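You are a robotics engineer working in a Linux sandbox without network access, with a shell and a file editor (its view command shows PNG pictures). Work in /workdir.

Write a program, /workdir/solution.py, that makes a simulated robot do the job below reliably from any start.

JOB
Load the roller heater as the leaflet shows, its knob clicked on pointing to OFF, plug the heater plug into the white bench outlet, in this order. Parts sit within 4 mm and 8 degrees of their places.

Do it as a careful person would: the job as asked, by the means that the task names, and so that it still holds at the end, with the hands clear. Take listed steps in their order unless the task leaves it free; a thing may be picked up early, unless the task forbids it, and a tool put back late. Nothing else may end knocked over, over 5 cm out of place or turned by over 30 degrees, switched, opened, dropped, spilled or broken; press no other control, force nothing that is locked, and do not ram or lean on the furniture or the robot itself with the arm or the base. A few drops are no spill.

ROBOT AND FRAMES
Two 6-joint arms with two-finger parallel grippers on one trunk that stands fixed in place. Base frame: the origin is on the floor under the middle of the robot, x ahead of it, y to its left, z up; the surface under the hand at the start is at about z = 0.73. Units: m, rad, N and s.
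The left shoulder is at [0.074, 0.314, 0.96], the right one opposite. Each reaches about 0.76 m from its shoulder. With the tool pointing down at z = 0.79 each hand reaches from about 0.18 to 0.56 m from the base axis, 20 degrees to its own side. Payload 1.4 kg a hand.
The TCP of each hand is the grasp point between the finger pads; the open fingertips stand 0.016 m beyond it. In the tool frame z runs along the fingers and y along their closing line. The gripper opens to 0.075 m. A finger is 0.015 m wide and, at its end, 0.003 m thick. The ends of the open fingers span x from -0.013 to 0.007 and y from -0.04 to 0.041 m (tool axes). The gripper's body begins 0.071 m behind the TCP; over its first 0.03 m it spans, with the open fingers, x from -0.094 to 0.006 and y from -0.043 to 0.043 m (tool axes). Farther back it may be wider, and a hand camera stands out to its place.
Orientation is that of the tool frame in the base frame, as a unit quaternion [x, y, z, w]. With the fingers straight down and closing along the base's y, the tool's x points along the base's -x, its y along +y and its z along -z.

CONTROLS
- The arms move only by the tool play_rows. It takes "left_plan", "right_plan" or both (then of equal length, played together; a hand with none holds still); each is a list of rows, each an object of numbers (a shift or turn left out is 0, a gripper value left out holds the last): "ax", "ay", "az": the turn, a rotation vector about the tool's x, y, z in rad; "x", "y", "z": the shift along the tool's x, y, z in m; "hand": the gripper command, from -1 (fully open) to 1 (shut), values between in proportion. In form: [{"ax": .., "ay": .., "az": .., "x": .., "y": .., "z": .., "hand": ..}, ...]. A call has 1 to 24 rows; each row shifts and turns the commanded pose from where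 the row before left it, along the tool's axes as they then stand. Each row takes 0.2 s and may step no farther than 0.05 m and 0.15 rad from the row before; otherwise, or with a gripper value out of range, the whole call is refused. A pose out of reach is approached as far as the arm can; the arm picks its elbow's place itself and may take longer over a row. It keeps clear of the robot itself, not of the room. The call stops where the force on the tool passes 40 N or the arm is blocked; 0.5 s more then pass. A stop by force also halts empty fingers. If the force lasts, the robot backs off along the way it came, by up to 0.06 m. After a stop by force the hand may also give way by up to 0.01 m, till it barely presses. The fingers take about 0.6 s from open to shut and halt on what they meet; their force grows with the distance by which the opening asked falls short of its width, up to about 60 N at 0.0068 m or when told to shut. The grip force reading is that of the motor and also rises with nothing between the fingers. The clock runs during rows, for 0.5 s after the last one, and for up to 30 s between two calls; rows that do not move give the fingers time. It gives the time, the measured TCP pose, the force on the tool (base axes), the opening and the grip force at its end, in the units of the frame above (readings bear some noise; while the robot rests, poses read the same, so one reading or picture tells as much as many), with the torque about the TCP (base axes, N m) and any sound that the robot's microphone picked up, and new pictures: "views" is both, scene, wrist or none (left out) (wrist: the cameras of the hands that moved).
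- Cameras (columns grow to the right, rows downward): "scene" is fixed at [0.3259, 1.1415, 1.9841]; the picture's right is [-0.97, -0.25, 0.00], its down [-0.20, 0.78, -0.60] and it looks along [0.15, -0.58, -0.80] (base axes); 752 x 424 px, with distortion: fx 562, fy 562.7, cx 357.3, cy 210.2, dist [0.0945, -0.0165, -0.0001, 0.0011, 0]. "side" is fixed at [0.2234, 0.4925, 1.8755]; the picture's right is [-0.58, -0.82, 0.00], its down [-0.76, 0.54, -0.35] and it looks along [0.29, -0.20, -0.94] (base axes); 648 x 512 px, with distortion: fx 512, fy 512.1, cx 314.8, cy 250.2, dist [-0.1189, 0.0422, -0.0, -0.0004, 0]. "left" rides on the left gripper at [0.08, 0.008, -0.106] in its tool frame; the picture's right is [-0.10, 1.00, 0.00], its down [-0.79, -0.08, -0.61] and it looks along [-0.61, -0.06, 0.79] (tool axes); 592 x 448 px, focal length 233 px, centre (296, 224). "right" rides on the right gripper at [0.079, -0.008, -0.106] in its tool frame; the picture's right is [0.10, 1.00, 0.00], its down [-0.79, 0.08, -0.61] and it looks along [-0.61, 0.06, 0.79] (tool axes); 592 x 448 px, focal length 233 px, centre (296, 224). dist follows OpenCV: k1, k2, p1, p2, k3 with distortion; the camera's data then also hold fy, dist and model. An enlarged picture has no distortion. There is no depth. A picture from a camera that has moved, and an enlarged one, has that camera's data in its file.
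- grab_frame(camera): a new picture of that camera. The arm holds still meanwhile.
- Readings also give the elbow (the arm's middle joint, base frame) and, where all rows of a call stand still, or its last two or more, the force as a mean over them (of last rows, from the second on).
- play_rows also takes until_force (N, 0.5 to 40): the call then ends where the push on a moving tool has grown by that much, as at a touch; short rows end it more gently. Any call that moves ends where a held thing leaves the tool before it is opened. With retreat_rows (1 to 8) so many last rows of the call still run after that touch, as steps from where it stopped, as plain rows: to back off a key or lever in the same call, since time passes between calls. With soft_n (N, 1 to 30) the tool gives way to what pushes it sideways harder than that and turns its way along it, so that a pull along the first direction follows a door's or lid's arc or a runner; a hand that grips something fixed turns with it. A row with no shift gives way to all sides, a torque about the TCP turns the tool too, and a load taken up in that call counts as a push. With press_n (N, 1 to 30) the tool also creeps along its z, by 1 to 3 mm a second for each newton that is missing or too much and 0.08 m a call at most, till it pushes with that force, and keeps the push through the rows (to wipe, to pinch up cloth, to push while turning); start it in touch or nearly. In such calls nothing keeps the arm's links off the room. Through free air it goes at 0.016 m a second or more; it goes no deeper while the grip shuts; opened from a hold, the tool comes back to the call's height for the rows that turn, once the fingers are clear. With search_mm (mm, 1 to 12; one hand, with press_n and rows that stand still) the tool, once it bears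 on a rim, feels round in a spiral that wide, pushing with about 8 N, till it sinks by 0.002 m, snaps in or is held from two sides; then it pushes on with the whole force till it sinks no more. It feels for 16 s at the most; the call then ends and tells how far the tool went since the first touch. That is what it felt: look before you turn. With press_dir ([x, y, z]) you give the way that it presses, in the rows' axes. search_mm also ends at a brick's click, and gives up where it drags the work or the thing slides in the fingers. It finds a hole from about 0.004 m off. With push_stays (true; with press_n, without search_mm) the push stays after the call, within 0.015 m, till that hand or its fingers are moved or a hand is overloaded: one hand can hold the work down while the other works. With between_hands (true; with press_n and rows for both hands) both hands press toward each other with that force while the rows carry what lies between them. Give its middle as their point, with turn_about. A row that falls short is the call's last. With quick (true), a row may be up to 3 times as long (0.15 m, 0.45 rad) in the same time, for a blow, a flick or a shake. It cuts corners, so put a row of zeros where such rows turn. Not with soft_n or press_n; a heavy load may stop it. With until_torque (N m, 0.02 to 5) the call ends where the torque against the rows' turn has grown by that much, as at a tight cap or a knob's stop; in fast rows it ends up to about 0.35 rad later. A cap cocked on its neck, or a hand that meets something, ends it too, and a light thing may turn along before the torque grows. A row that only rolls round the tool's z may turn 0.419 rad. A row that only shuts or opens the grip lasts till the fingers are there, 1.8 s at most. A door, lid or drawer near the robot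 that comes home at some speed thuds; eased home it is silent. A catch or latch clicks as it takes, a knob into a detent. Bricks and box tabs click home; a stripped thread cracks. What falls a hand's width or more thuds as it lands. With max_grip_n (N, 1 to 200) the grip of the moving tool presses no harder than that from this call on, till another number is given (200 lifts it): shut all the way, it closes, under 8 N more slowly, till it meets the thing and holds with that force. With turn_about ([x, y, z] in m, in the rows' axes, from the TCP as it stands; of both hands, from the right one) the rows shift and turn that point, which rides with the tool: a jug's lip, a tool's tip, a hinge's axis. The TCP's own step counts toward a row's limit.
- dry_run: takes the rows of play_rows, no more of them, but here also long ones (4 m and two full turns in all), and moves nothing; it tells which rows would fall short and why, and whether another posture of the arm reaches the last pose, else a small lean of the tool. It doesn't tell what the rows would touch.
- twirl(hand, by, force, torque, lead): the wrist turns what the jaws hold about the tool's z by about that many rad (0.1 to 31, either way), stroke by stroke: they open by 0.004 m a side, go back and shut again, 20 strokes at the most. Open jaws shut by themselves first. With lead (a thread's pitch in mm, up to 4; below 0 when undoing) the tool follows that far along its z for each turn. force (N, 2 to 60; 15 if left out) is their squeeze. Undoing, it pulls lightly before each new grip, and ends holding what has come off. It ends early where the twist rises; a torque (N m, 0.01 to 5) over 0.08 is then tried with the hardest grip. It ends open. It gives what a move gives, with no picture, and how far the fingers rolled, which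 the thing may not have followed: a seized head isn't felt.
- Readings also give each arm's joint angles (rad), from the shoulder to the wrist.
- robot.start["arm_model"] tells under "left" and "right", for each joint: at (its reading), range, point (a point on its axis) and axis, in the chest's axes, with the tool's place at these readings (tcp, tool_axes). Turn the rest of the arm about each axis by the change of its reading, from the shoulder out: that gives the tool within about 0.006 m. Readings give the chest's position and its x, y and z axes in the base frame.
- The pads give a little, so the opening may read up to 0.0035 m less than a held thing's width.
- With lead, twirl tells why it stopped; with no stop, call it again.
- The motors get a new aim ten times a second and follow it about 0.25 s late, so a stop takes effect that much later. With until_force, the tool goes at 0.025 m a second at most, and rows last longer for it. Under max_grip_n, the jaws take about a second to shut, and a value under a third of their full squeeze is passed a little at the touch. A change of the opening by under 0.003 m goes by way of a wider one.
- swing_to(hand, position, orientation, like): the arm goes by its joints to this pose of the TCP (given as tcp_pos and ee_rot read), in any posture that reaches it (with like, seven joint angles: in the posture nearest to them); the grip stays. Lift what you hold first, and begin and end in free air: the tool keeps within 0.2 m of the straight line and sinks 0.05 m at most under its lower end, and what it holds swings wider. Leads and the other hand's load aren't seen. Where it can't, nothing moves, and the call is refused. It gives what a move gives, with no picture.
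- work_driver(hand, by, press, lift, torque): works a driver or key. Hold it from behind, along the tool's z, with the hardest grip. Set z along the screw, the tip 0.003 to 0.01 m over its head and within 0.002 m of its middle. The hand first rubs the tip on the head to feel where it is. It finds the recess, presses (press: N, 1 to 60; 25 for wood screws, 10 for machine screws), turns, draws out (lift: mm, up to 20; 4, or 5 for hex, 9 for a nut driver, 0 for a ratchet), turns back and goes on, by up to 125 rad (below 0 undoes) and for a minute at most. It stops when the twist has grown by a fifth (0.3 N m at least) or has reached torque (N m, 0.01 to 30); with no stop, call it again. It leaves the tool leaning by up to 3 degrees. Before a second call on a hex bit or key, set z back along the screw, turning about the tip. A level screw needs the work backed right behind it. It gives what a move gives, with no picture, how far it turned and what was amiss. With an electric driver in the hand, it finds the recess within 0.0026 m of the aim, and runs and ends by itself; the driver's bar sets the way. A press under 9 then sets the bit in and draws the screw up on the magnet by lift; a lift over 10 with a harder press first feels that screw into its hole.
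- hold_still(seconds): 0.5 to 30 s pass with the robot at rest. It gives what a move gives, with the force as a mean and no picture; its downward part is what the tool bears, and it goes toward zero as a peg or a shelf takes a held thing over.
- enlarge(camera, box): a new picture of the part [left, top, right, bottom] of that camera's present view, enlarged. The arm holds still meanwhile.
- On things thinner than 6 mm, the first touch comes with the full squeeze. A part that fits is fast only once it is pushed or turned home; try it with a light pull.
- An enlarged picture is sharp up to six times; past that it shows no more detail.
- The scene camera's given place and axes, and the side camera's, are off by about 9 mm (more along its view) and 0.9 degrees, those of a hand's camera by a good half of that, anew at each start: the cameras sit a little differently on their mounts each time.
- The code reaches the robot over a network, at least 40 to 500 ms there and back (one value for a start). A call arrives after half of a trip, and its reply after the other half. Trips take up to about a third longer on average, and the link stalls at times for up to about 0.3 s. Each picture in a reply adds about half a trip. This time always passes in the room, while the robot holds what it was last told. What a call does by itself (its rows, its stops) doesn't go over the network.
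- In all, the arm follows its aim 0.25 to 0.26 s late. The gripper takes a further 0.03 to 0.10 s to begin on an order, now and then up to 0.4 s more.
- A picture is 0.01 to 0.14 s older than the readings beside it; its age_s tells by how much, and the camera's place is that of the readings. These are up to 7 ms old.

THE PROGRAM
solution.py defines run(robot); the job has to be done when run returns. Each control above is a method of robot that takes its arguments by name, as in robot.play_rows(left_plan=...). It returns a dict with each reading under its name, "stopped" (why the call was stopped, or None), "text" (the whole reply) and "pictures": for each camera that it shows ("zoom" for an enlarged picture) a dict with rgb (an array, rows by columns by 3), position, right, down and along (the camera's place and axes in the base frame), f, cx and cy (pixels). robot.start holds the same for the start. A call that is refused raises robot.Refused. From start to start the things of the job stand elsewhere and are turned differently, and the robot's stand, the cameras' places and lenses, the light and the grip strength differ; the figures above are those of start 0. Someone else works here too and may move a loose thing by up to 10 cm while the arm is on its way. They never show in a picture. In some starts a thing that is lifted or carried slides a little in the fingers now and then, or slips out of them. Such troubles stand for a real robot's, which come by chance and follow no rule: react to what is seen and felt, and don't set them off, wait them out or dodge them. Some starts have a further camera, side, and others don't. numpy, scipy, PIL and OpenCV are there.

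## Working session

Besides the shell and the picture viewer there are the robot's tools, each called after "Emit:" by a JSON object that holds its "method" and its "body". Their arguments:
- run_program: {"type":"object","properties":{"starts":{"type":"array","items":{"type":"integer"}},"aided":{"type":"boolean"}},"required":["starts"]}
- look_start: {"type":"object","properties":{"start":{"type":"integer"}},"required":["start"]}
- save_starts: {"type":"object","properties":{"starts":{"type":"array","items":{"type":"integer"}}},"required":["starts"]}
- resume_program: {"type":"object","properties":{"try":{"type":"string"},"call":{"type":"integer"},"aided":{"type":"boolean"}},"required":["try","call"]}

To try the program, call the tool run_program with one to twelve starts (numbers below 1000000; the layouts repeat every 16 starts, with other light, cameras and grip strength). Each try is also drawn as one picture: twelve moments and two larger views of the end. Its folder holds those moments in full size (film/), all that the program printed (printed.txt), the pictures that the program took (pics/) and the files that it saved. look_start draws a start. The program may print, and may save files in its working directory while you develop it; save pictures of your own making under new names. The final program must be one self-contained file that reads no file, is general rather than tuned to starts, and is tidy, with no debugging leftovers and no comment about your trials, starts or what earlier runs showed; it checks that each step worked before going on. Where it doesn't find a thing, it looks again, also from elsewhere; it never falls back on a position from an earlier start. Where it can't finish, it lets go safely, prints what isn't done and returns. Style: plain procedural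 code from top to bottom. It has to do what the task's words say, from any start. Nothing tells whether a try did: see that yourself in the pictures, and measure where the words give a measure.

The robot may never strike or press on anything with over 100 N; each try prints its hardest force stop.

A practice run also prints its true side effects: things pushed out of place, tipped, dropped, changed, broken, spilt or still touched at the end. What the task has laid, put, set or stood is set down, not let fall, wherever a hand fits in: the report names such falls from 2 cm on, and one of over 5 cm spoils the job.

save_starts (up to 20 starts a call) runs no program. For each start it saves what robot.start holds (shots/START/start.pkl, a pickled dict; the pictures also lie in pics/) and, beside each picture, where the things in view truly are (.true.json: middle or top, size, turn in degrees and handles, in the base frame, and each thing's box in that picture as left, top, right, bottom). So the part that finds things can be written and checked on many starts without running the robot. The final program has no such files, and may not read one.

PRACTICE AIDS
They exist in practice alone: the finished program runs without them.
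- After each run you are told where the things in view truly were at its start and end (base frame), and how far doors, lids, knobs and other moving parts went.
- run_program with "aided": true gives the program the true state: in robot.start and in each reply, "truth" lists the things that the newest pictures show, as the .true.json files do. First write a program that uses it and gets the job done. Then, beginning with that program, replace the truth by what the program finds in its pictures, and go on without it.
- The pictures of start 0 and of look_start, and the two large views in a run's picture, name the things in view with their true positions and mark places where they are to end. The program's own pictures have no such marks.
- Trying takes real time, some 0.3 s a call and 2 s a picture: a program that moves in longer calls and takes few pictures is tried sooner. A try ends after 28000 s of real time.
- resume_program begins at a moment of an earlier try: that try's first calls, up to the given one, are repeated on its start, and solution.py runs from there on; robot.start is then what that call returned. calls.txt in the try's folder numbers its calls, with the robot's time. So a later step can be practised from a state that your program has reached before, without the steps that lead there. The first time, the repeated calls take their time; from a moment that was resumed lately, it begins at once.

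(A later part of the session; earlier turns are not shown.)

```bash
cd /workdir; cat src/10_base.py src/20_arm.py src/25_shapes.py
```

```text
"""Load the roller heater as its leaflet shows and plug it into the bench outlet.

The arms' readings are several millimetres and degrees off, so both arms are first calibrated by looking at
the heater with their hand cameras. Everything else is found in hand-camera pictures too: first roughly, by
colour in a picture laid flat on a level plane, then exactly, by fitting the edges of a simple model.
Poses are 4 x 4 matrices in the base frame; lengths are in metres and angles in radians.
"""
import cv2
import numpy as np
from scipy.spatial.transform import Rotation

AXES = np.eye(3)
UP = AXES[2]
DEGREE = np.pi / 180
BENCH_Z = 0.73

ARMS = {}     # per hand: commanded pose, latest readings, calibration and what it carries
WORLD = {}    # what has been found: the heater, the outlet and the loose things


# ---------------------------------------------------------------- geometry

def unit(v):
    v = np.asarray(v, float)
    return v / np.maximum(np.linalg.norm(v, axis=-1, keepdims=True), 1e-12)


def wrapped(angle):
    return (angle + np.pi) % (2 * np.pi) - np.pi


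def pose_at(place=(0, 0, 0), turn=(0, 0, 0)):
    pose = np.eye(4)
    pose[:3, :3] = cv2.Rodrigues(np.array(turn, float))[0]
    pose[:3, 3] = place
    return pose


def inverse(pose):
    return np.linalg.inv(pose)


def carried(pose, points):
    """Points given in the frame of one or many poses, in the outer frame."""
    return np.asarray(points, float) @ np.swapaxes(pose[..., :3, :3], -1, -2) + (
        pose[..., None, :3, 3] if np.ndim(points) > 1 else pose[..., :3, 3])


def shifted(pose, shift):
    result = np.array(pose)
    result[..., :3, 3] += shift
    return result


def nudged(pose, change):
    """The pose shifted by change[:3] and turned about its own origin by change[3:], in base axes."""
    result = pose_at(pose[:3, 3] + change[:3], change[3:])
    result[:3, :3] = result[:3, :3] @ pose[:3, :3]
    return result


def change_to(goal, pose):
    """The change that nudges pose to goal; works on many poses at once."""
    turn = goal[..., :3, :3] @ np.swapaxes(pose[..., :3, :3], -1, -2)
    return np.concatenate([goal[..., :3, 3] - pose[..., :3, 3], Rotation.from_matrix(turn).as_rotvec()], -1)


def yaw_of(pose):
    return np.arctan2(pose[1, 0], pose[0, 0])


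def upright(pose):
    return pose[2, 2] > 0.9


def tool_pose(place, heading, pitch, roll=0.0):
    """Fingers down, leaning by pitch toward heading; the hand camera then stands on the far side from it."""
    angles = np.stack(np.broadcast_arrays(heading, np.pi - np.asarray(pitch), roll), -1)
    pose = np.zeros(angles.shape[:-1] + (4, 4))
    pose[..., :3, :3] = Rotation.from_euler("ZYZ", angles).as_matrix()
    pose[..., :3, 3] = place
    pose[..., 3, 3] = 1
    return pose


def combinations(*choices):
    return [grid.ravel() for grid in np.meshgrid(*choices, indexing="ij")]


def straight(start, goal, step=0.03, turn_step=0.1):
    """Poses along the straight way to goal, without the start."""
    change = change_to(goal, start)
    count = int(np.ceil(max(np.linalg.norm(change[:3]) / step, np.linalg.norm(change[3:]) / turn_step, 1e-3)))
    return np.array([nudged(start, change * (k + 1) / count) for k in range(count)])


# ---------------------------------------------------------------- the arms' kinematics

SHOULDER = {"left": np.array([0.06, 0.3, 0.96]), "right": np.array([0.06, -0.3, 0.96])}
SHOULDER_OUT, UPPER_ARM, FOREARM, FOREARM_BEND, WRIST_LINK = 0.02, 0.264, 0.25224, 0.2402, 0.074
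STRAIGHT_ELBOW = np.pi - FOREARM_BEND
TOOL_LENGTH, TOOL_SIDE = 0.1663, 0.044
JOINT_LOW = np.array([-1.45, -1.40, 0.25, -1.45, -1.45, -1.96])
JOINT_HIGH = np.array([1.45, 1.95, 2.75, 1.45, 1.45, 1.96])
STIFFNESS = np.array([78, 78, 78, 9.5, 9.5, 9.5])
WRIST_BEND = 0.2    # how far a wrist joint may be commanded past where it is held
LINK_WEIGHTS = np.array([11.8, 9.8, 4.4, 3.9, 6.9])
COVER_WEIGHT = 1.4    # newtons; the other things are too light to bend the arm


def chain(hand, joints):
    """The tool's pose and the torque of gravity about each joint, for one or many sets of joint angles."""
    swing, lift, elbow, nod, side, roll = (joints[..., k, None] for k in range(6))
    out = np.cos(swing) * [1, 0, 0] + np.sin(swing) * [0, 1, 0]
    across = np.cos(swing) * [0, 1, 0] - np.sin(swing) * [1, 0, 0]
    fore = elbow - lift - np.pi / 2
    wrist = np.cos(fore - nod) * out + np.sin(fore - nod) * UP
    normal = np.sin(fore - nod) * out - np.cos(fore - nod) * UP
    z = np.cos(side) * wrist + np.sin(side) * across
    sideways = np.cos(side) * across - np.sin(side) * wrist
    x = np.cos(roll) * normal + np.sin(roll) * sideways
    y = np.cos(roll) * sideways - np.sin(roll) * normal
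    at_lift = SHOULDER[hand] + SHOULDER_OUT * out
    at_elbow = at_lift + UPPER_ARM * (np.sin(lift) * out + np.cos(lift) * UP)
    at_nod = at_elbow + FOREARM * (np.cos(fore + FOREARM_BEND) * out + np.sin(fore + FOREARM_BEND) * UP)
    at_side = at_nod + WRIST_LINK * wrist
    tcp = at_side + TOOL_LENGTH * z + TOOL_SIDE * x
    pose = np.zeros(joints.shape[:-1] + (4, 4))
    pose[..., :3, :] = np.stack([x, y, z, tcp], -1)
    pose[..., 3, 3] = 1
    centres = [(at_lift + at_elbow) / 2, (at_elbow + at_nod) / 2, (at_nod + at_side) / 2, at_side + 0.04 * z,
               at_side + 0.07 * z]
    hinges = [(at_lift, across), (at_elbow, -across), (at_nod, across), (at_side, -normal), (at_side, z)]
    torques = np.zeros(joints.shape)
    for k, (place, axis) in enumerate(hinges):
        lever = sum(weight * (centre - place) for weight, centre in zip(LINK_WEIGHTS[k:], centres[k:]))
        torques[..., k + 1] = lever[..., 0] * axis[..., 1] - lever[..., 1] * axis[..., 0]
    return pose, torques


def joints_for(hand, pose):
    """Joint angles for one or many tool poses; beyond reach, those of the stretched arm."""
    x, z = pose[..., :3, 0], pose[..., :3, 2]
    wrist = pose[..., :3, 3] - TOOL_LENGTH * z - TOOL_SIDE * x - SHOULDER[hand]
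    swing = np.arctan2(wrist[..., 1], wrist[..., 0])
    x_out, z_out = (v[..., 0] * np.cos(swing) + v[..., 1] * np.sin(swing) for v in (x, z))
    x_across, z_across = (v[..., 1] * np.cos(swing) - v[..., 0] * np.sin(swing) for v in (x, z))
    side = np.arcsin(np.clip(z_across, -1, 1))
    slope = np.arctan2(z[..., 2], z_out)
    roll = np.arctan2(x_across / np.maximum(np.cos(side), 1e-6), x_out * np.sin(slope) - x[..., 2] * np.cos(slope))
    out = np.hypot(wrist[..., 0], wrist[..., 1]) - SHOULDER_OUT - WRIST_LINK * np.cos(slope)
    height = wrist[..., 2] - WRIST_LINK * np.sin(slope)
    span = np.clip(np.hypot(out, height), 0.02, UPPER_ARM + FOREARM - 1e-9)
    lift = np.pi / 2 - np.arctan2(height, out) - np.arccos(
        (UPPER_ARM ** 2 + span ** 2 - FOREARM ** 2) / (2 * UPPER_ARM * span))
    elbow = np.arccos((UPPER_ARM ** 2 + FOREARM ** 2 - span ** 2) / (2 * UPPER_ARM * FOREARM)) - FOREARM_BEND
    return np.stack([swing, lift, elbow, wrapped(elbow - lift - np.pi / 2 - slope), side, roll], -1)


def joint_errors(hand, joints, errors):
    """True less read joint angles: a fixed offset and a sag under the arm's own weight."""
    return errors[:6] + errors[6:12] * chain(hand, joints)[1]


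def trunk_pose(errors):
    """How the trunk truly stands: a little lower than read, and leaning."""
    chest = pose_at(SHOULDER["left"][2] * UP)
    return nudged(chest, np.r_[0, 0, errors[18:21], 0]) @ inverse(chest)


def true_pose(hand, read, errors=None):
    errors = ARMS[hand]["errors"] if errors is None else errors
    joints = joints_for(hand, read)
    return trunk_pose(errors) @ chain(hand, joints + joint_errors(hand, joints, errors))[0]


def true_joints(hand, pose):
    return joints_for(hand, inverse(trunk_pose(ARMS[hand]["errors"])) @ pose)


def read_joints(hand, pose):
    """What the joints read when the tool truly has this pose."""
    joints = true_joints(hand, pose)
    return joints - joint_errors(hand, joints, ARMS[hand]["errors"])


def joint_room(hand, pose):
    """How far the joint nearest to its limit is from it; below zero out of reach or too near the robot's body."""
    joints = read_joints(hand, pose)
    camera = carried(chain(hand, joints)[0], ARMS[hand]["mount"][:3, 3])
    room = np.minimum(np.minimum(joints - JOINT_LOW, JOINT_HIGH - joints).min(-1),
                      15 * (camera[..., 0] - np.where(camera[..., 2] < 0.88, 0.194, 0.162)))
    return np.where(true_joints(hand, pose)[..., 2] > STRAIGHT_ELBOW - 0.01, -1.0, room)


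def bends_at(hand, joints, offset):
    """How far each soft joint gives way to one newton along each axis, at a place that rides with the tool."""
    places = (chain(hand, joints[..., None, :] + np.vstack([np.zeros(6), 1e-6 * np.eye(6)]))[0] @ offset)[..., :3, 3]
    return (places[..., 1:, :] - places[..., :1, :]) / 1e-6 / STIFFNESS[:, None]


def weight_in(hand):
    load = ARMS[hand]["load"]
    return COVER_WEIGHT if load is not None and load["kind"] == "cover" else 0.0


def command_for(hand, pose):
    """The command that brings the tool truly to one or many poses, with the load that it carries."""
    joints = read_joints(hand, pose)
    if weight_in(hand):
        joints = joints + weight_in(hand) * bends_at(hand, joints, ARMS[hand]["load"]["offset"])[..., 2]
    return chain(hand, joints)[0]


def tool_of(hand):
    """The tool's true pose now."""
    return true_pose(hand, ARMS[hand]["read"])


def azimuth(hand, place):
    return np.arctan2(place[1] - SHOULDER[hand][1], place[0] - SHOULDER[hand][0])


# ---------------------------------------------------------------- shapes

# Sections of a finger: height along the tool's z, the x of its back edge, its thickness.
FINGER = [(0.016, -0.005, 0.003), (-0.003, -0.018, 0.005), (-0.058, -0.07, 0.026)]
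FINGERTIP = (0.005, 0.0016, 0.016)

# The heater's frame: on the bench under the middle of the dark plate, x to the back row, y away from the knob.
PLATE_X, PLATE_Y, PLATE_Z = 0.0799, 0.1109, 0.04
BODY_X, BODY_Y, BODY_Z, BAND_Z = 0.092, (-0.188, 0.122), 0.0362, 0.0216
WELL, WELL_RADIUS = (0.045, -0.151), 0.0205
SHAFT, SHAFT_TOP = (-0.045, -0.151), 0.048
PEG_TOP = 0.0895
LEAFLET = (0.08, 0.23, 0, BENCH_Z + 0.3, (0.29, 0.2))    # the room that is kept free for its stand
ROWS = {"large": {"x": 0.049, "count": 4, "pitch": 0.055, "peg": 0.0115, "tip": 0.0089},
        "medium": {"x": -0.005, "count": 4, "pitch": 0.055, "peg": 0.0085, "tip": 0.006},
        "small": {"x": -0.052, "count": 5, "pitch": 0.043, "peg": 0.006, "tip": 0.0035}}
PEGS = [(kind, row["x"], (k - (row["count"] - 1) / 2) * row["pitch"])
        for kind, row in ROWS.items() for k in range(row["count"])]
# Where the foot of each part comes to rest, and how far above that it first meets the heater.
SEAT_Z = {"large": 0.042, "medium": 0.042, "small": 0.042, "knob": BODY_Z, "pot": BAND_Z, "cover": BODY_Z}
ENTRY = {"large": 0.0475, "medium": 0.0475, "small": 0.0475, "knob": 0.01, "pot": 0.015, "cover": 0.068,
         "plug": 0.021}


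def heater_edges(eye):
    plate = rectangle(-PLATE_X, PLATE_X, -PLATE_Y, PLATE_Y, PLATE_Z, 0.006, (24, 16), 1)
    plate[facing(plate, eye), 2] = BODY_Z
    body = rectangle(-BODY_X, BODY_X, *BODY_Y, BODY_Z, 0.015, (28, 16), -1)
    body[facing(body, eye), 2] = BAND_Z
    rows = [plate, body, ring([*WELL, BODY_Z], WELL_RADIUS, 16, 1)]
    for kind, x, y in PEGS:
        rows += [flanks(x, y, ROWS[kind]["peg"], PLATE_Z + 0.012, PEG_TOP - 0.008, eye, 4),
                 ring([x, y, PEG_TOP], ROWS[kind]["tip"], 10)]
    rows = np.vstack(rows)
    pegs = [(x, y, ROWS[kind]["peg"], PLATE_Z, PEG_TOP) for kind, x, y in PEGS]
    return rows[~behind_posts(rows[:, :3], eye, pegs)]


# Round things, each in a frame at the middle of its foot: radius and height.
ROUND = {"large": (0.0187, 0.062), "medium": (0.0148, 0.062), "small": (0.0118, 0.062),
         "pot": (0.02, 0.044), "knob": (0.015, 0.018)}
POINTER = (0.001, 0.014, 0.0015)


def round_edges(kind, eye):
    radius, height = ROUND[kind]
    top, foot = ring([0, 0, height - 0.0007], radius - 0.0001, 28), ring([0, 0, 0.0003], radius - 0.0001, 28)
    rows = [top[facing(top, eye) == (eye[2] < height)], foot[facing(foot, eye) == (eye[2] > 0)]]
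    if kind in ROWS:
        rows.append(flanks(0, 0, radius - 0.0011, 0.008, height - 0.008, eye, 12))
    else:
        rows.append(flanks(0, 0, radius, 0.002, height - 0.002, eye, 8))
    if eye[2] > height + 0.01:
        if kind == "knob":
            rows.append(rectangle(*POINTER[:2], -POINTER[2], POINTER[2], height, 0.0005, (2, 10), -1))
        else:
            rows.append(ring([0, 0, height], 0.0166, 32, -1) if kind == "pot" else ring([0, 0, height], 0.004, 10, -1))
    return np.vstack(rows)


# The cover's frame is at the middle of its foot, with y along the handle: half sizes of the box and the handle.
COVER, HANDLE = (0.0838, 0.1146, 0.0402), (0.0075, 0.0348, 0.009)
HANDLE_Z = 2 * COVER[2] + HANDLE[2]


def cover_edges(eye):
    return np.vstack([box_outline((0, 0, COVER[2]), COVER, 0.0045, eye, (16, 20, 8)),
                      box_outline((0, 0, HANDLE_Z), HANDLE, 0.003, eye, (4, 14, 4))])


# The frames of the outlet and the plug meet when it is plugged in: z out of the outlet, x toward the round pin.
OUTLET_Z, OUTLET_PLATE, OUTLET_BASE, OUTLET_RING = 0.036, 0.04, 0.06, 0.025
ROUND_PIN, BLADES = (0.0079, 0.0), [(-0.004, -0.00635), (-0.004, 0.00635)]
PLUG = (0.0138, 0.0128, 0.01485)    # half sizes of the body
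PIN_LENGTH, BLADE_LENGTH = 0.021, 0.0162


def outlet_edges(eye):
    return np.vstack([ring([0, 0, 0], OUTLET_RING, 32, 1), ring([*ROUND_PIN, 0], 0.0028, 12, 1),
                      box_outline((0, 0, -0.004), (OUTLET_PLATE, OUTLET_PLATE, 0.004), 0.002, eye, (10, 10, 1))] +
                     [rectangle(x - 0.0038, x + 0.0038, y - 0.0013, y + 0.0013, 0, 0.0002, (1, 5), 1)
                      for x, y in BLADES])


def plug_body_edges(eye):
    return box_outline((0, 0, PLUG[2]), PLUG, 0.0035, eye, (10, 10, 10), 1)


def behind_plug(rows, eye):
    sight = np.linspace(0.0005, 0.06, 40)[:, None, None] * unit(eye - rows[:, :3]) + rows[:, :3]
    return (np.abs(sight - (0, 0, PLUG[2])) < PLUG).all(2).any(0)


def filled_outlet_edges(eye):
    rows = np.vstack([outlet_edges(eye), ring([0, 0, 0], OUTLET_RING, 31, 1)])
    return rows[~behind_plug(rows, eye) & (np.hypot(rows[:, 0], rows[:, 1]) > PLUG[0])]


def plug_edges(eye):
    pins = np.vstack([flanks(*ROUND_PIN, 0.00235, 0.002 - PIN_LENGTH, -0.001, eye, 8)] +
                     [box_outline((*blade, -BLADE_LENGTH / 2), (0.0032, 0.0007, BLADE_LENGTH / 2), 0.0002, eye, (2, 0, 4))
                      for blade in BLADES])
    return np.vstack([plug_body_edges(eye), pins[~behind_plug(pins, eye)]])


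LEAN = 9 * DEGREE    # a round thing that is let go leaning so far rights itself
COUNTS = {"large": 4, "medium": 4, "small": 5, "pot": 1, "knob": 1, "cover": 1, "outlet": 1, "plug": 1}


def resting_poses(kind):
    """The ways in which a thing can rest on the bench, with its middle over the origin; the usual way first."""
    on_its_side = pose_at(turn=(0, -np.pi / 2, 0))
    if kind == "plug":
        return [shifted(on_its_side @ pose_at((0, 0, -PLUG[2]), k * np.pi / 2 * UP), PLUG[k % 2] * UP) for k in range(4)]
    if kind == "cover":
        return [pose_at()]
    radius, height = ROUND[kind]
    leaning = pose_at(radius * np.sin(LEAN) * UP, (0, LEAN, 0))
    return [pose_at(), leaning, shifted(on_its_side, (height / 2, 0, radius))]


def model_of(kind):
    return {"cover": cover_edges, "outlet": outlet_edges, "plug": plug_edges}.get(
        kind, lambda eye: round_edges(kind, eye))
```

```bash
cd /workdir; cat src/35_move.py src/55_plan.py
```

```text
# ---------------------------------------------------------------- moving

OPEN_GAP = 0.075
SWING_PLAY = 0.0018    # backlash of the first joint, which no weight takes up
UNEXPLORED = [(0.6, 0.3, 0, 0.5, 0.9, 0, BENCH_Z + 0.105)]    # an obstacle as high as anything on the bench
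ANY_ROLLER = [(0.6, 0.3, 0, 0.5, 0.9, 0, BENCH_Z + 0.055)]    # a roller may have been moved to anywhere


def take_readings(reply):
    heard = reply["text"].partition("heard:")[2].partition("\n")[0]
    if "snap" in heard or "pop" in heard:
        WORLD["clicked"] = heard.rfind("snap") > heard.rfind("pop")
    for hand, arm in ARMS.items():
        arm["raw"] = pose_at(reply[hand + "_tcp_pos"], Rotation.from_quat(reply[hand + "_ee_rot"]).as_rotvec())
        joints = joints_for(hand, arm["raw"])
        arm["swing"] = np.clip(arm.get("swing", joints[0]), joints[0] - SWING_PLAY, joints[0] + SWING_PLAY)
        arm["read"] = chain(hand, np.r_[arm["swing"], joints[1:]])[0]
        arm["joints"] = reply[hand + "_joint angles"]
        arm["gap"] = reply[hand + "_finger_gap"]
        arm["force"] = np.array(reply[hand + "_wrist_force"])
        slipped = f"({hand} hand): the held thing left the tool" in (reply.get("stopped") or "")
        if arm["load"] is not None and (slipped or arm["gap"] < arm["load"]["width"] - 0.008):
            note("lost", hand, arm["load"]["kind"], arm["gap"], tool_of(hand)[:3, 3])  #DBG
            note_fall(hand)


def begin(start):
    WORLD.clear()
    WORLD.update(heater=pose_at((1, 0, BENCH_Z)), things=[], unexplored=UNEXPLORED, lost=None, clicked=False)
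    for hand in SHOULDER:
        ARMS[hand] = {"errors": USUAL_ERRORS, "fingertips": [], "sightings": [], "lag": np.zeros(6), "load": None,
                      "unsure": False, "bench colour": np.array([90.0, 130.0, 120.0])}
    take_readings(start)
    for hand, arm in ARMS.items():
        picture = start["pictures"][hand]
        arm["mount"] = inverse(arm["raw"]) @ given_pose(picture)
        arm["picture size"], arm["f"] = picture["rgb"].shape[1::-1], picture["f"]
        arm["command"] = arm["read"]


def play(robot, hand, commands, gap=None, leash=0.025, **options):
    """Take the commanded pose through these poses, one a row, as long as the arm follows. Gives the last reply."""
    arm = ARMS[hand]
    for first in range(0, len(commands), 24):
        rows = []
        for command in commands[first:first + 24]:
            step = inverse(arm["command"]) @ command
            values = np.r_[step[:3, 3], Rotation.from_matrix(step[:3, :3]).as_rotvec()]
            rows.append(dict(zip(("x", "y", "z", "ax", "ay", "az"), values.tolist())))
            arm["command"] = command
        if gap is not None:
            rows[0]["hand"] = float(np.clip(1 - 2 * gap / OPEN_GAP, -1, 1))
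        reply = robot.play_rows(**{hand + "_plan": rows}, **options)
        take_readings(reply)
        if reply["stopped"] or "out of reach" in reply["text"]:
            arm.update(command=arm["read"], lag=np.zeros(6), unsure=True)
            note("resync", hand, reply["stopped"], arm["force"])  #DBG
            break
        if np.linalg.norm((arm["read"] - arm["command"])[:3, 3]) > leash + 0.012 * weight_in(hand):
            arm["unsure"] = True
            note("astray", hand, change_to(arm["read"], arm["command"]) * 1e3, arm["force"])  #DBG
            break
    return reply


def follow(robot, hand, stretches, speed=0.2, gap=None, **options):
    """Follow stretches of true tool poses, easing into and out of each. Gives the last reply."""
    arm = ARMS[hand]
    commands = [arm["command"]]
    for stretch in stretches:
        aims = [nudged(pose, arm["lag"]) for pose in command_for(hand, stretch)]
        poses = np.array([commands[-1]] + aims)
        changes = change_to(poses[1:], poses[:-1])
        lengths = np.max([np.linalg.norm(changes[:, :3], axis=1), np.linalg.norm(changes[:, 3:], axis=1) / 3.2,
                          np.abs(np.diff(joints_for(hand, poses), axis=0)).max(1) / 5], 0)
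        marks = np.r_[0, np.cumsum(lengths + 1e-9)]
        count = int(np.ceil(1.45 * marks[-1] / (0.2 * speed)))
        time = np.arange(1, count + 1) / count
        for mark in marks[-1] * (0.25 * time + 0.75 * np.sin(time * np.pi / 2) ** 2) * (1 - 1e-9):
            k = min(np.searchsorted(marks, mark), len(changes)) - 1
            commands.append(nudged(poses[k], changes[k] * (mark - marks[k]) / (marks[k + 1] - marks[k])))
    return play(robot, hand, commands[1:] + commands[-1:], gap, **options)


def move(robot, hand, goal, speed=0.12, gap=None, **options):
    """Go straight to a true pose. Tells whether nothing stopped the move."""
    return not follow(robot, hand, [goal[None]], speed, gap, **options)["stopped"]


def settle(robot, hand, goal, tolerance=0.0008, tries=3, back=UP):
    """Come down to rest at a pose in spite of the joints' friction, by coming in anew with a corrected aim."""
    if not move(robot, hand, goal, 0.08):
        return False
    for attempt in range(tries + 1):
        miss = change_to(goal, tool_of(hand))
        note("settle", hand, attempt, miss * 1e3)  #DBG
        there = np.linalg.norm(miss[:2]) < tolerance and abs(miss[2]) < max(tolerance, 0.003)
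        if there or attempt == tries or np.linalg.norm(miss[:3]) > 0.016:
            break
        ARMS[hand]["lag"] = ARMS[hand]["lag"] + miss * [0.9, 0.9, 0.7, 0.7, 0.7, 0.7]
        if follow(robot, hand, [shifted(goal, 0.011 * back)[None], goal[None]], 0.06)["stopped"]:
            return False
    return np.linalg.norm(miss[:3]) < 0.006


def set_gap(robot, hand, gap):
    play(robot, hand, [ARMS[hand]["command"]], gap)


def grip(robot, hand, force):
    """Shut the fingers and give the width that they hold."""
    play(robot, hand, [ARMS[hand]["command"]] * 2, 0.0, max_grip_n=force)
    return ARMS[hand]["gap"]


# ---------------------------------------------------------------- keeping clear of things
# An obstacle is an upright block with round corners: x, y, yaw, half length, half width, corner radius, top.

def hand_points(hand, gap):
    """Points on the surface of the hand and its camera, in the tool's frame."""
    heights, backs, thicknesses = np.array(FINGER[::-1]).T
    points = []
    for z in (0.016, 0.009, 0.001, -0.009, -0.02, -0.032, -0.045, -0.058):
        back, thick = np.interp(z, heights, backs), np.interp(z, heights, thicknesses)
        points += [(x, sign * (gap / 2 + y), z) for x in np.linspace(back, 0.006, 2 + int((0.006 - back) / 0.014))
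                   for y in (0, thick) for sign in (-1, 1)]
    for z, wide in ((-0.068, max(gap / 2 + 0.028, 0.044)), (-0.09, 0.044)):
        points += [(x, y, z) for x in (-0.094, 0.007) for y in np.linspace(-wide, wide, 9)]
        points += [(x, y, z) for x in np.linspace(-0.08, -0.008, 5) for y in (-wide, wide)]
    points += [(0.03 * np.cos(a) - TOOL_SIDE, 0.03 * np.sin(a), z) for a in np.arange(8) * np.pi / 4
               for z in (-0.12, -0.16, -0.2)]
    mount = ARMS[hand]["mount"]
    camera = carried(mount, np.transpose(combinations((-0.011, 0, 0.011), (-0.011, 0.011), (-0.022, 0))))
    rod = np.linspace((-0.01, 0, -0.125), camera.mean(0), 9)
    return np.vstack([points, camera, rod + (0, 0, 0.005)])


def distances(points, obstacles):
    """For each point, how far it is from the nearest obstacle or the bench; below zero inside one."""
    points = np.asarray(points, np.float32)
    result = points[..., 2] - BENCH_Z
    low, high = points.reshape(-1, 3).min(0), points.reshape(-1, 3).max(0)
    for x, y, yaw, length, width, radius, top in np.asarray(obstacles).tolist():
        size = length + width + radius + 0.03
        if top < low[2] - 0.03 or not (low[0] - size < x < high[0] + size and low[1] - size < y < high[1] + size):
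            continue
        near = points[..., 2] < top + 0.03
        dx, dy, dz = (points[near] - np.float32([x, y, top])).T
        a = np.abs(dx * np.cos(yaw) + dy * np.sin(yaw)) - length
        b = np.abs(dy * np.cos(yaw) - dx * np.sin(yaw)) - width
        side = np.hypot(np.maximum(a, 0), np.maximum(b, 0)) + np.minimum(np.maximum(a, b), 0) - radius
        away = np.hypot(np.maximum(side, 0), np.maximum(dz, 0)) + np.minimum(np.maximum(side, dz), 0)
        result[near] = np.minimum(result[near], away)
    return np.minimum(result, 0.03)


def clearance(poses, points, obstacles):
    return distances(carried(poses, points), obstacles).min(-1)


def block(pose, length, width, radius, top, centre=(0, 0)):
    return (*carried(pose, (*centre, 0))[:2], yaw_of(pose), length, width, radius, top)


def heater_blocks():
    heater = WORLD["heater"]
    body = block(heater, BODY_X - 0.015, (BODY_Y[1] - BODY_Y[0]) / 2 - 0.015, 0.015, heater[2, 3] + BODY_Z,
                 (0, sum(BODY_Y) / 2))
    return [body, block(heater, PLATE_X, PLATE_Y, 0, heater[2, 3] + PLATE_Z)] + [
        block(heater, 0, 0, ROWS[kind]["peg"], heater[2, 3] + PEG_TOP, (x, y)) for kind, x, y in PEGS]


def obstacles(but=None):
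    """The heater, the leaflet behind it and all things that are not in a hand, but this one."""
    found = heater_blocks() + [block(WORLD["heater"], *LEAFLET)] + WORLD["unexplored"]
    for thing in WORLD["things"]:
        if thing is not but and thing["state"] != "held":
            found += blocks_of(thing)
    return found


def raised(hand, pose, level):
    """The pose lifted to a level, and drawn in toward the shoulder as far as that takes."""
    inward = unit((SHOULDER[hand] - pose[:3, 3]) * [1, 1, 0])
    if level <= pose[2, 3]:
        return pose
    trials = np.array([shifted(pose, (level - pose[2, 3]) * UP + draw * inward) for draw in np.arange(0, 0.1, 0.004)])
    return trials[(joint_room(hand, trials) > min(joint_room(hand, pose), 0) - 1e-6).argmax()]


def way_between(hand, start, goal, gap):
    """Stretches up, over and down that keep the hand and its load clear of everything, or None."""
    load = ARMS[hand]["load"]
    points = np.vstack([hand_points(hand, gap)] + ([] if load is None else [carried(load["offset"], points_of(load["kind"]))]))
    blocks, least_room = obstacles() + ANY_ROLLER, min(joint_room(hand, start), 0) - 0.06
    for needed in (0.029, 0.02, 0.01)[not weight_in(hand):]:
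        for level in np.arange(min(start[2, 3], goal[2, 3]), max(start[2, 3], goal[2, 3]) + 0.2, 0.015):
            top, over = raised(hand, start, level), raised(hand, goal, level)
            ends = joints_for(hand, np.array([top, over]))
            count = 3 + int(np.abs(ends[1] - ends[0]).max() / 0.04)
            arc = chain(hand, np.linspace(*ends, count))[0]
            if joint_room(hand, arc).min() > least_room and clearance(arc, points, blocks).min() >= needed:
                return [top[None]] * (top is not start) + [arc[1:]] + [goal[None]] * (over is not goal)
    return None


def drawn_in(hand, pose):
    return shifted(pose, 0.1 * unit((SHOULDER[hand] - pose[:3, 3]) * [1, 1, 0]) + 0.03 * UP)


def way_to(hand, goal, gap):
    """A clear way from here to a goal, if need be by way of poses nearer to the robot, or None."""
    start = tool_of(hand)
    back, ahead = drawn_in(hand, start), drawn_in(hand, goal)
    for stops in ([], [ahead], [back], [back, ahead], [rest_pose(hand)], [back, rest_pose(hand), ahead]):
        legs = [way_between(hand, *ends, gap) for ends in zip([start] + stops, stops + [goal])]
        if all(legs):
            return sum(legs, [])
    return None


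def travel(robot, hand, goal, gap=None, speed=0.2):
    """Go to a true pose by a clear way. Tells whether the tool got there."""
    arm = ARMS[hand]
    way = way_to(hand, goal, max(arm["gap"], gap or 0))
    if way is None:
        note("no way", hand, goal[:3, 3])  #DBG
        return False
    arm["lag"] = np.zeros(6)
    if follow(robot, hand, way, speed, gap)["stopped"] or np.linalg.norm((tool_of(hand) - goal)[:3, 3]) > 0.04:
        return False
    if arm["unsure"]:
        renew_command(robot, hand, command_for(hand, goal))
    return np.linalg.norm((tool_of(hand) - goal)[:3, 3]) < 0.02


def renew_command(robot, hand, command):
    """In free air, set the commanded pose outright, since stops and pressing have moved it by an unknown bit."""
    arm = ARMS[hand]
    note("renew", change_to(arm["read"], command) * 1e3)  #DBG
    try:
        take_readings(robot.swing_to(hand=hand, position=command[:3, 3].tolist(), like=list(arm["joints"]),
                                     orientation=Rotation.from_matrix(command[:3, :3]).as_quat().tolist()))
    except robot.Refused:
        note("refused")  #DBG
        return
    note("renewed", change_to(arm["read"], command) * 1e3)  #DBG
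    arm.update(command=command, unsure=False)


def rest_pose(hand):
    side = 1 if hand == "left" else -1
    return tool_pose((0.25, 0.52 * side, 0.98), 0.5 * side, 0.0)


def park(robot, hand):
    return np.linalg.norm((rest_pose(hand) - tool_of(hand))[:3, 3]) < 0.03 or travel(robot, hand, rest_pose(hand))


def other(hand):
    return "right" if hand == "left" else "left"


# ---------------------------------------------------------------- choosing grasps
# A table of grasps gives for each: the tool's pose in the thing's frame as it closes ("tool") and once the pads
# have turned the thing square to them ("hold"), the width gripped, the fingers' gap before that, and a dislike.

LEAVING_SLACK = 0.006    # how much wider than a thing the fingers open to let it go


def symmetries_of(kind):
    """Turns about its own axis that leave a thing as good as before."""
    count = 36 if kind in ROWS or kind == "pot" else 2 if kind == "cover" else 1
    return tool_pose((0, 0, 0), np.arange(count) * 2 * np.pi / count, np.pi)


def grasp_table(contact, heading, pitch, roll, beyond, width, dislike, slack=0.014):
    """Grasps that meet the thing at a point of contact, which lies by beyond past the TCP."""
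    heading, pitch, roll = (angle * DEGREE for angle in np.broadcast_arrays(heading, pitch, roll))
    skew = np.abs(roll) < 1
    tool = tool_pose(contact, heading, pitch, roll)
    hold = tool_pose(contact, heading, np.where(skew, np.arctan2(np.sin(pitch) * np.cos(roll), np.cos(pitch)), pitch),
                     roll * ~skew)
    back = -np.reshape(beyond, (-1, 1))
    return {"tool": shifted(tool, back * tool[:, :3, 2]), "hold": shifted(hold, back * hold[:, :3, 2]),
            "width": width + 0 * pitch, "gap": np.minimum(width + slack + 0 * pitch, OPEN_GAP), "dislike": dislike}


def over_floor(floor, pitch, beyond):
    """The height of the point of contact at which the fingertips end at this floor."""
    return floor + (FINGERTIP[2] - beyond) * np.cos(pitch * DEGREE) + FINGERTIP[0] * np.sin(pitch * DEGREE)


def usual_grasps(kind):
    if kind == "cover":
        way, pitch, beyond = combinations((0, 1, 2), np.arange(12, 77, 4), (0.008, 0.011))
        contact = np.c_[0 * way, -0.02 * (way > 1), over_floor(2 * COVER[2] + 0.0035, pitch, beyond)]
        return grasp_table(contact, 90 * (way > 0), pitch, 0, beyond, np.where(way > 0, 2 * HANDLE[0], 2 * HANDLE[1]),
                           ((pitch - 36) / 16) ** 2 + 100 * beyond + way / 4)
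    if kind == "plug":
        heading, lean, beyond, slack = combinations((0, 90, 180, 270), np.arange(25, 56, 5), (0.008, 0.012), (0.014, 0.008))
        return grasp_table((0, 0, 0.0105), heading, 90 + lean, 0, beyond, np.where(heading % 180, 2 * PLUG[0], 2 * PLUG[1]),
                           np.abs(lean - 45) / 20 + 100 * (beyond - 0.008) + 150 * (0.014 - slack), slack)
    radius, height = ROUND[kind]
    if kind == "knob":
        heading, pitch = combinations(np.arange(0, 360, 10), np.arange(0, 56, 5))
        return grasp_table(np.outer(over_floor(0.0045, pitch, 0.009), UP), heading, pitch, 0, 0.009, 2 * radius,
                           np.abs(pitch - 20) / 30)
    pitch, beyond, down = combinations(np.arange(10, 71, 4), (0, 0.005, 0.01), (0.012, 0.006))
    return grasp_table(np.outer(height - down, UP), 0, pitch, 0, beyond, 2 * radius,
                       np.abs(pitch - 34) / 40 + 150 * beyond + 150 * (0.012 - down))


def all_grasps(kind, pose):
    """The usual grasps and more: skew ones for a thing that stands far off, and all round one that has fallen."""
    tables = [usual_grasps(kind)]
    if kind == "plug":
        heading, pitch, roll = combinations((0, 90, 180, 270), np.arange(45, 136, 15), (0, 180))
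        width = np.where(heading % 180, 2 * PLUG[0], 2 * PLUG[1])
        tables.append(grasp_table((0, 0, PLUG[2]), heading, pitch, roll, 0.01, width, 1 + 0 * pitch))
    elif kind in ROWS and upright(pose):
        radius, height = ROUND[kind]
        heading, pitch, roll, down = combinations((0, 5), np.arange(50, 79, 3), (-48, -40, -30, -20, 20, 30, 40, 48),
                                                  (0.014, 0.02, 0.025))
        over_rim = np.maximum(0.006 + (radius + 0.005) * np.tan(np.abs(roll) * DEGREE) - down, 0)
        tables.append(grasp_table(np.outer(height - down, UP), heading, pitch, roll, 0.009, 2 * radius,
                                  np.abs(roll) / 15 + 600 * over_rim, 0.014 + 0.0005 * np.abs(roll)))
    elif kind in ROUND and not upright(pose):
        radius, height = ROUND[kind]
        pitch, roll, beyond = combinations(np.r_[36:64:4, 70:141:10], (0, 180), (0.006, 0.011))
        contact = np.outer(height * np.where(pitch < 65, 0.7, 0.5), UP)
        tables.append(grasp_table(contact, 0, pitch, roll, beyond, 2 * radius, 100 * beyond))
        roll, beyond = combinations((-90, 90), (0.006, 0.011))
        tables.append(grasp_table((0, 0, height / 2), 0, 90, roll, beyond, height, 1 + 100 * beyond))
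    return {name: np.concatenate([table[name] for table in tables]) for name in tables[0]}


def rating(hand, tools, gap, blocks, lift=0.008, least=0.0015):
    """How good tool poses are for coming down to them from lift above: zero at best, minus infinity at worst."""
    result = np.full(tools.shape[:-2], -np.inf)
    tools = tools.reshape(-1, 4, 4)
    joints = true_joints(hand, shifted(tools, lift * UP))
    index = np.flatnonzero(((joints > JOINT_LOW - 0.1) & (joints < JOINT_HIGH + 0.1)).all(1) & (tools[:, 2, 2] < -0.15))
    room = np.minimum(joint_room(hand, tools[index]), joint_room(hand, shifted(tools[index], lift * UP)))
    index, room = index[room > 0], room[room > 0]
    if len(index):
        local = hand_points(hand, gap)
        points, tips = carried(tools[index], local), local[:, 2] > -0.015
        away = distances(points, blocks)
        touching = away.min(1) < least
        away[:, tips] = distances(points[:, tips] + 0.01 * UP, blocks)
        cost = (3 * np.log1p(np.exp(-away / 0.003).sum(1)) + 2 * np.exp(-room / 0.1)
                + 2 * np.exp(-(STRAIGHT_ELBOW - joints[index, 2]) ** 2 / 0.15) + 0.3 * (joints[index, 4:] ** 2).sum(1))
        result.flat[index] = np.where(touching, -np.inf, -cost)
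    return result


def lift_for(kind, pose):
    """From how high above a pose a thing has to come straight down to it."""
    return ENTRY[kind] + 0.016 if upright(pose) and pose[2, 3] > BENCH_Z + 0.015 else 0.008


def ratings_at(hand, thing, pose, grasps, gaps):
    """These grasps of a thing at a pose, in each of its symmetric turns, with their ratings."""
    kind = thing["kind"]
    tools = pose @ symmetries_of(kind)[None] @ grasps[:, None]
    blocks = obstacles(but=thing) + (blocks_of(dict(thing, pose=pose))[:1] if kind == "cover" else [])
    rated = np.full(tools.shape[:2], -np.inf)
    for gap in np.unique(gaps):
        rated[gaps == gap] = rating(hand, tools[gaps == gap], min(gap, OPEN_GAP), blocks, lift_for(kind, pose))
    return tools, rated


def takings(hand, thing, start, table):
    """Those grasps of a table that can take a thing at start, each with its best tool pose and its rating."""
    tools, rated = ratings_at(hand, thing, start, table["tool"], table["gap"])
    table = dict(table, tool=tools[np.arange(len(tools)), rated.argmax(1)], rating=rated.max(1) - table["dislike"])
    return {name: column[np.isfinite(table["rating"])] for name, column in table.items()}


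def best_of(hand, thing, table, goal):
    """The row of these takings that serves best to put the thing at its goal, if it has one."""
    total = table["rating"]
    if not len(total):
        return {"rating": -np.inf}
    if goal is not None:
        total = total + ratings_at(hand, thing, goal, table["hold"], table["width"] + LEAVING_SLACK)[1].max(1)
    return dict({name: column[total.argmax()] for name, column in table.items()}, rating=total.max())


def best_grasp(hand, thing, start, goal=None):
    """The grasp that serves best to take a thing from start to goal. The plug has no goal when it is to be passed on."""
    kind = thing["kind"]
    best = best_of(hand, thing, takings(hand, thing, start, usual_grasps(kind)), goal)
    if best["rating"] > -3 or kind == "plug" and goal is None:
        return best
    return max(best, best_of(hand, thing, takings(hand, thing, start, all_grasps(kind, start)), goal),
               key=lambda grasp: grasp["rating"])
```

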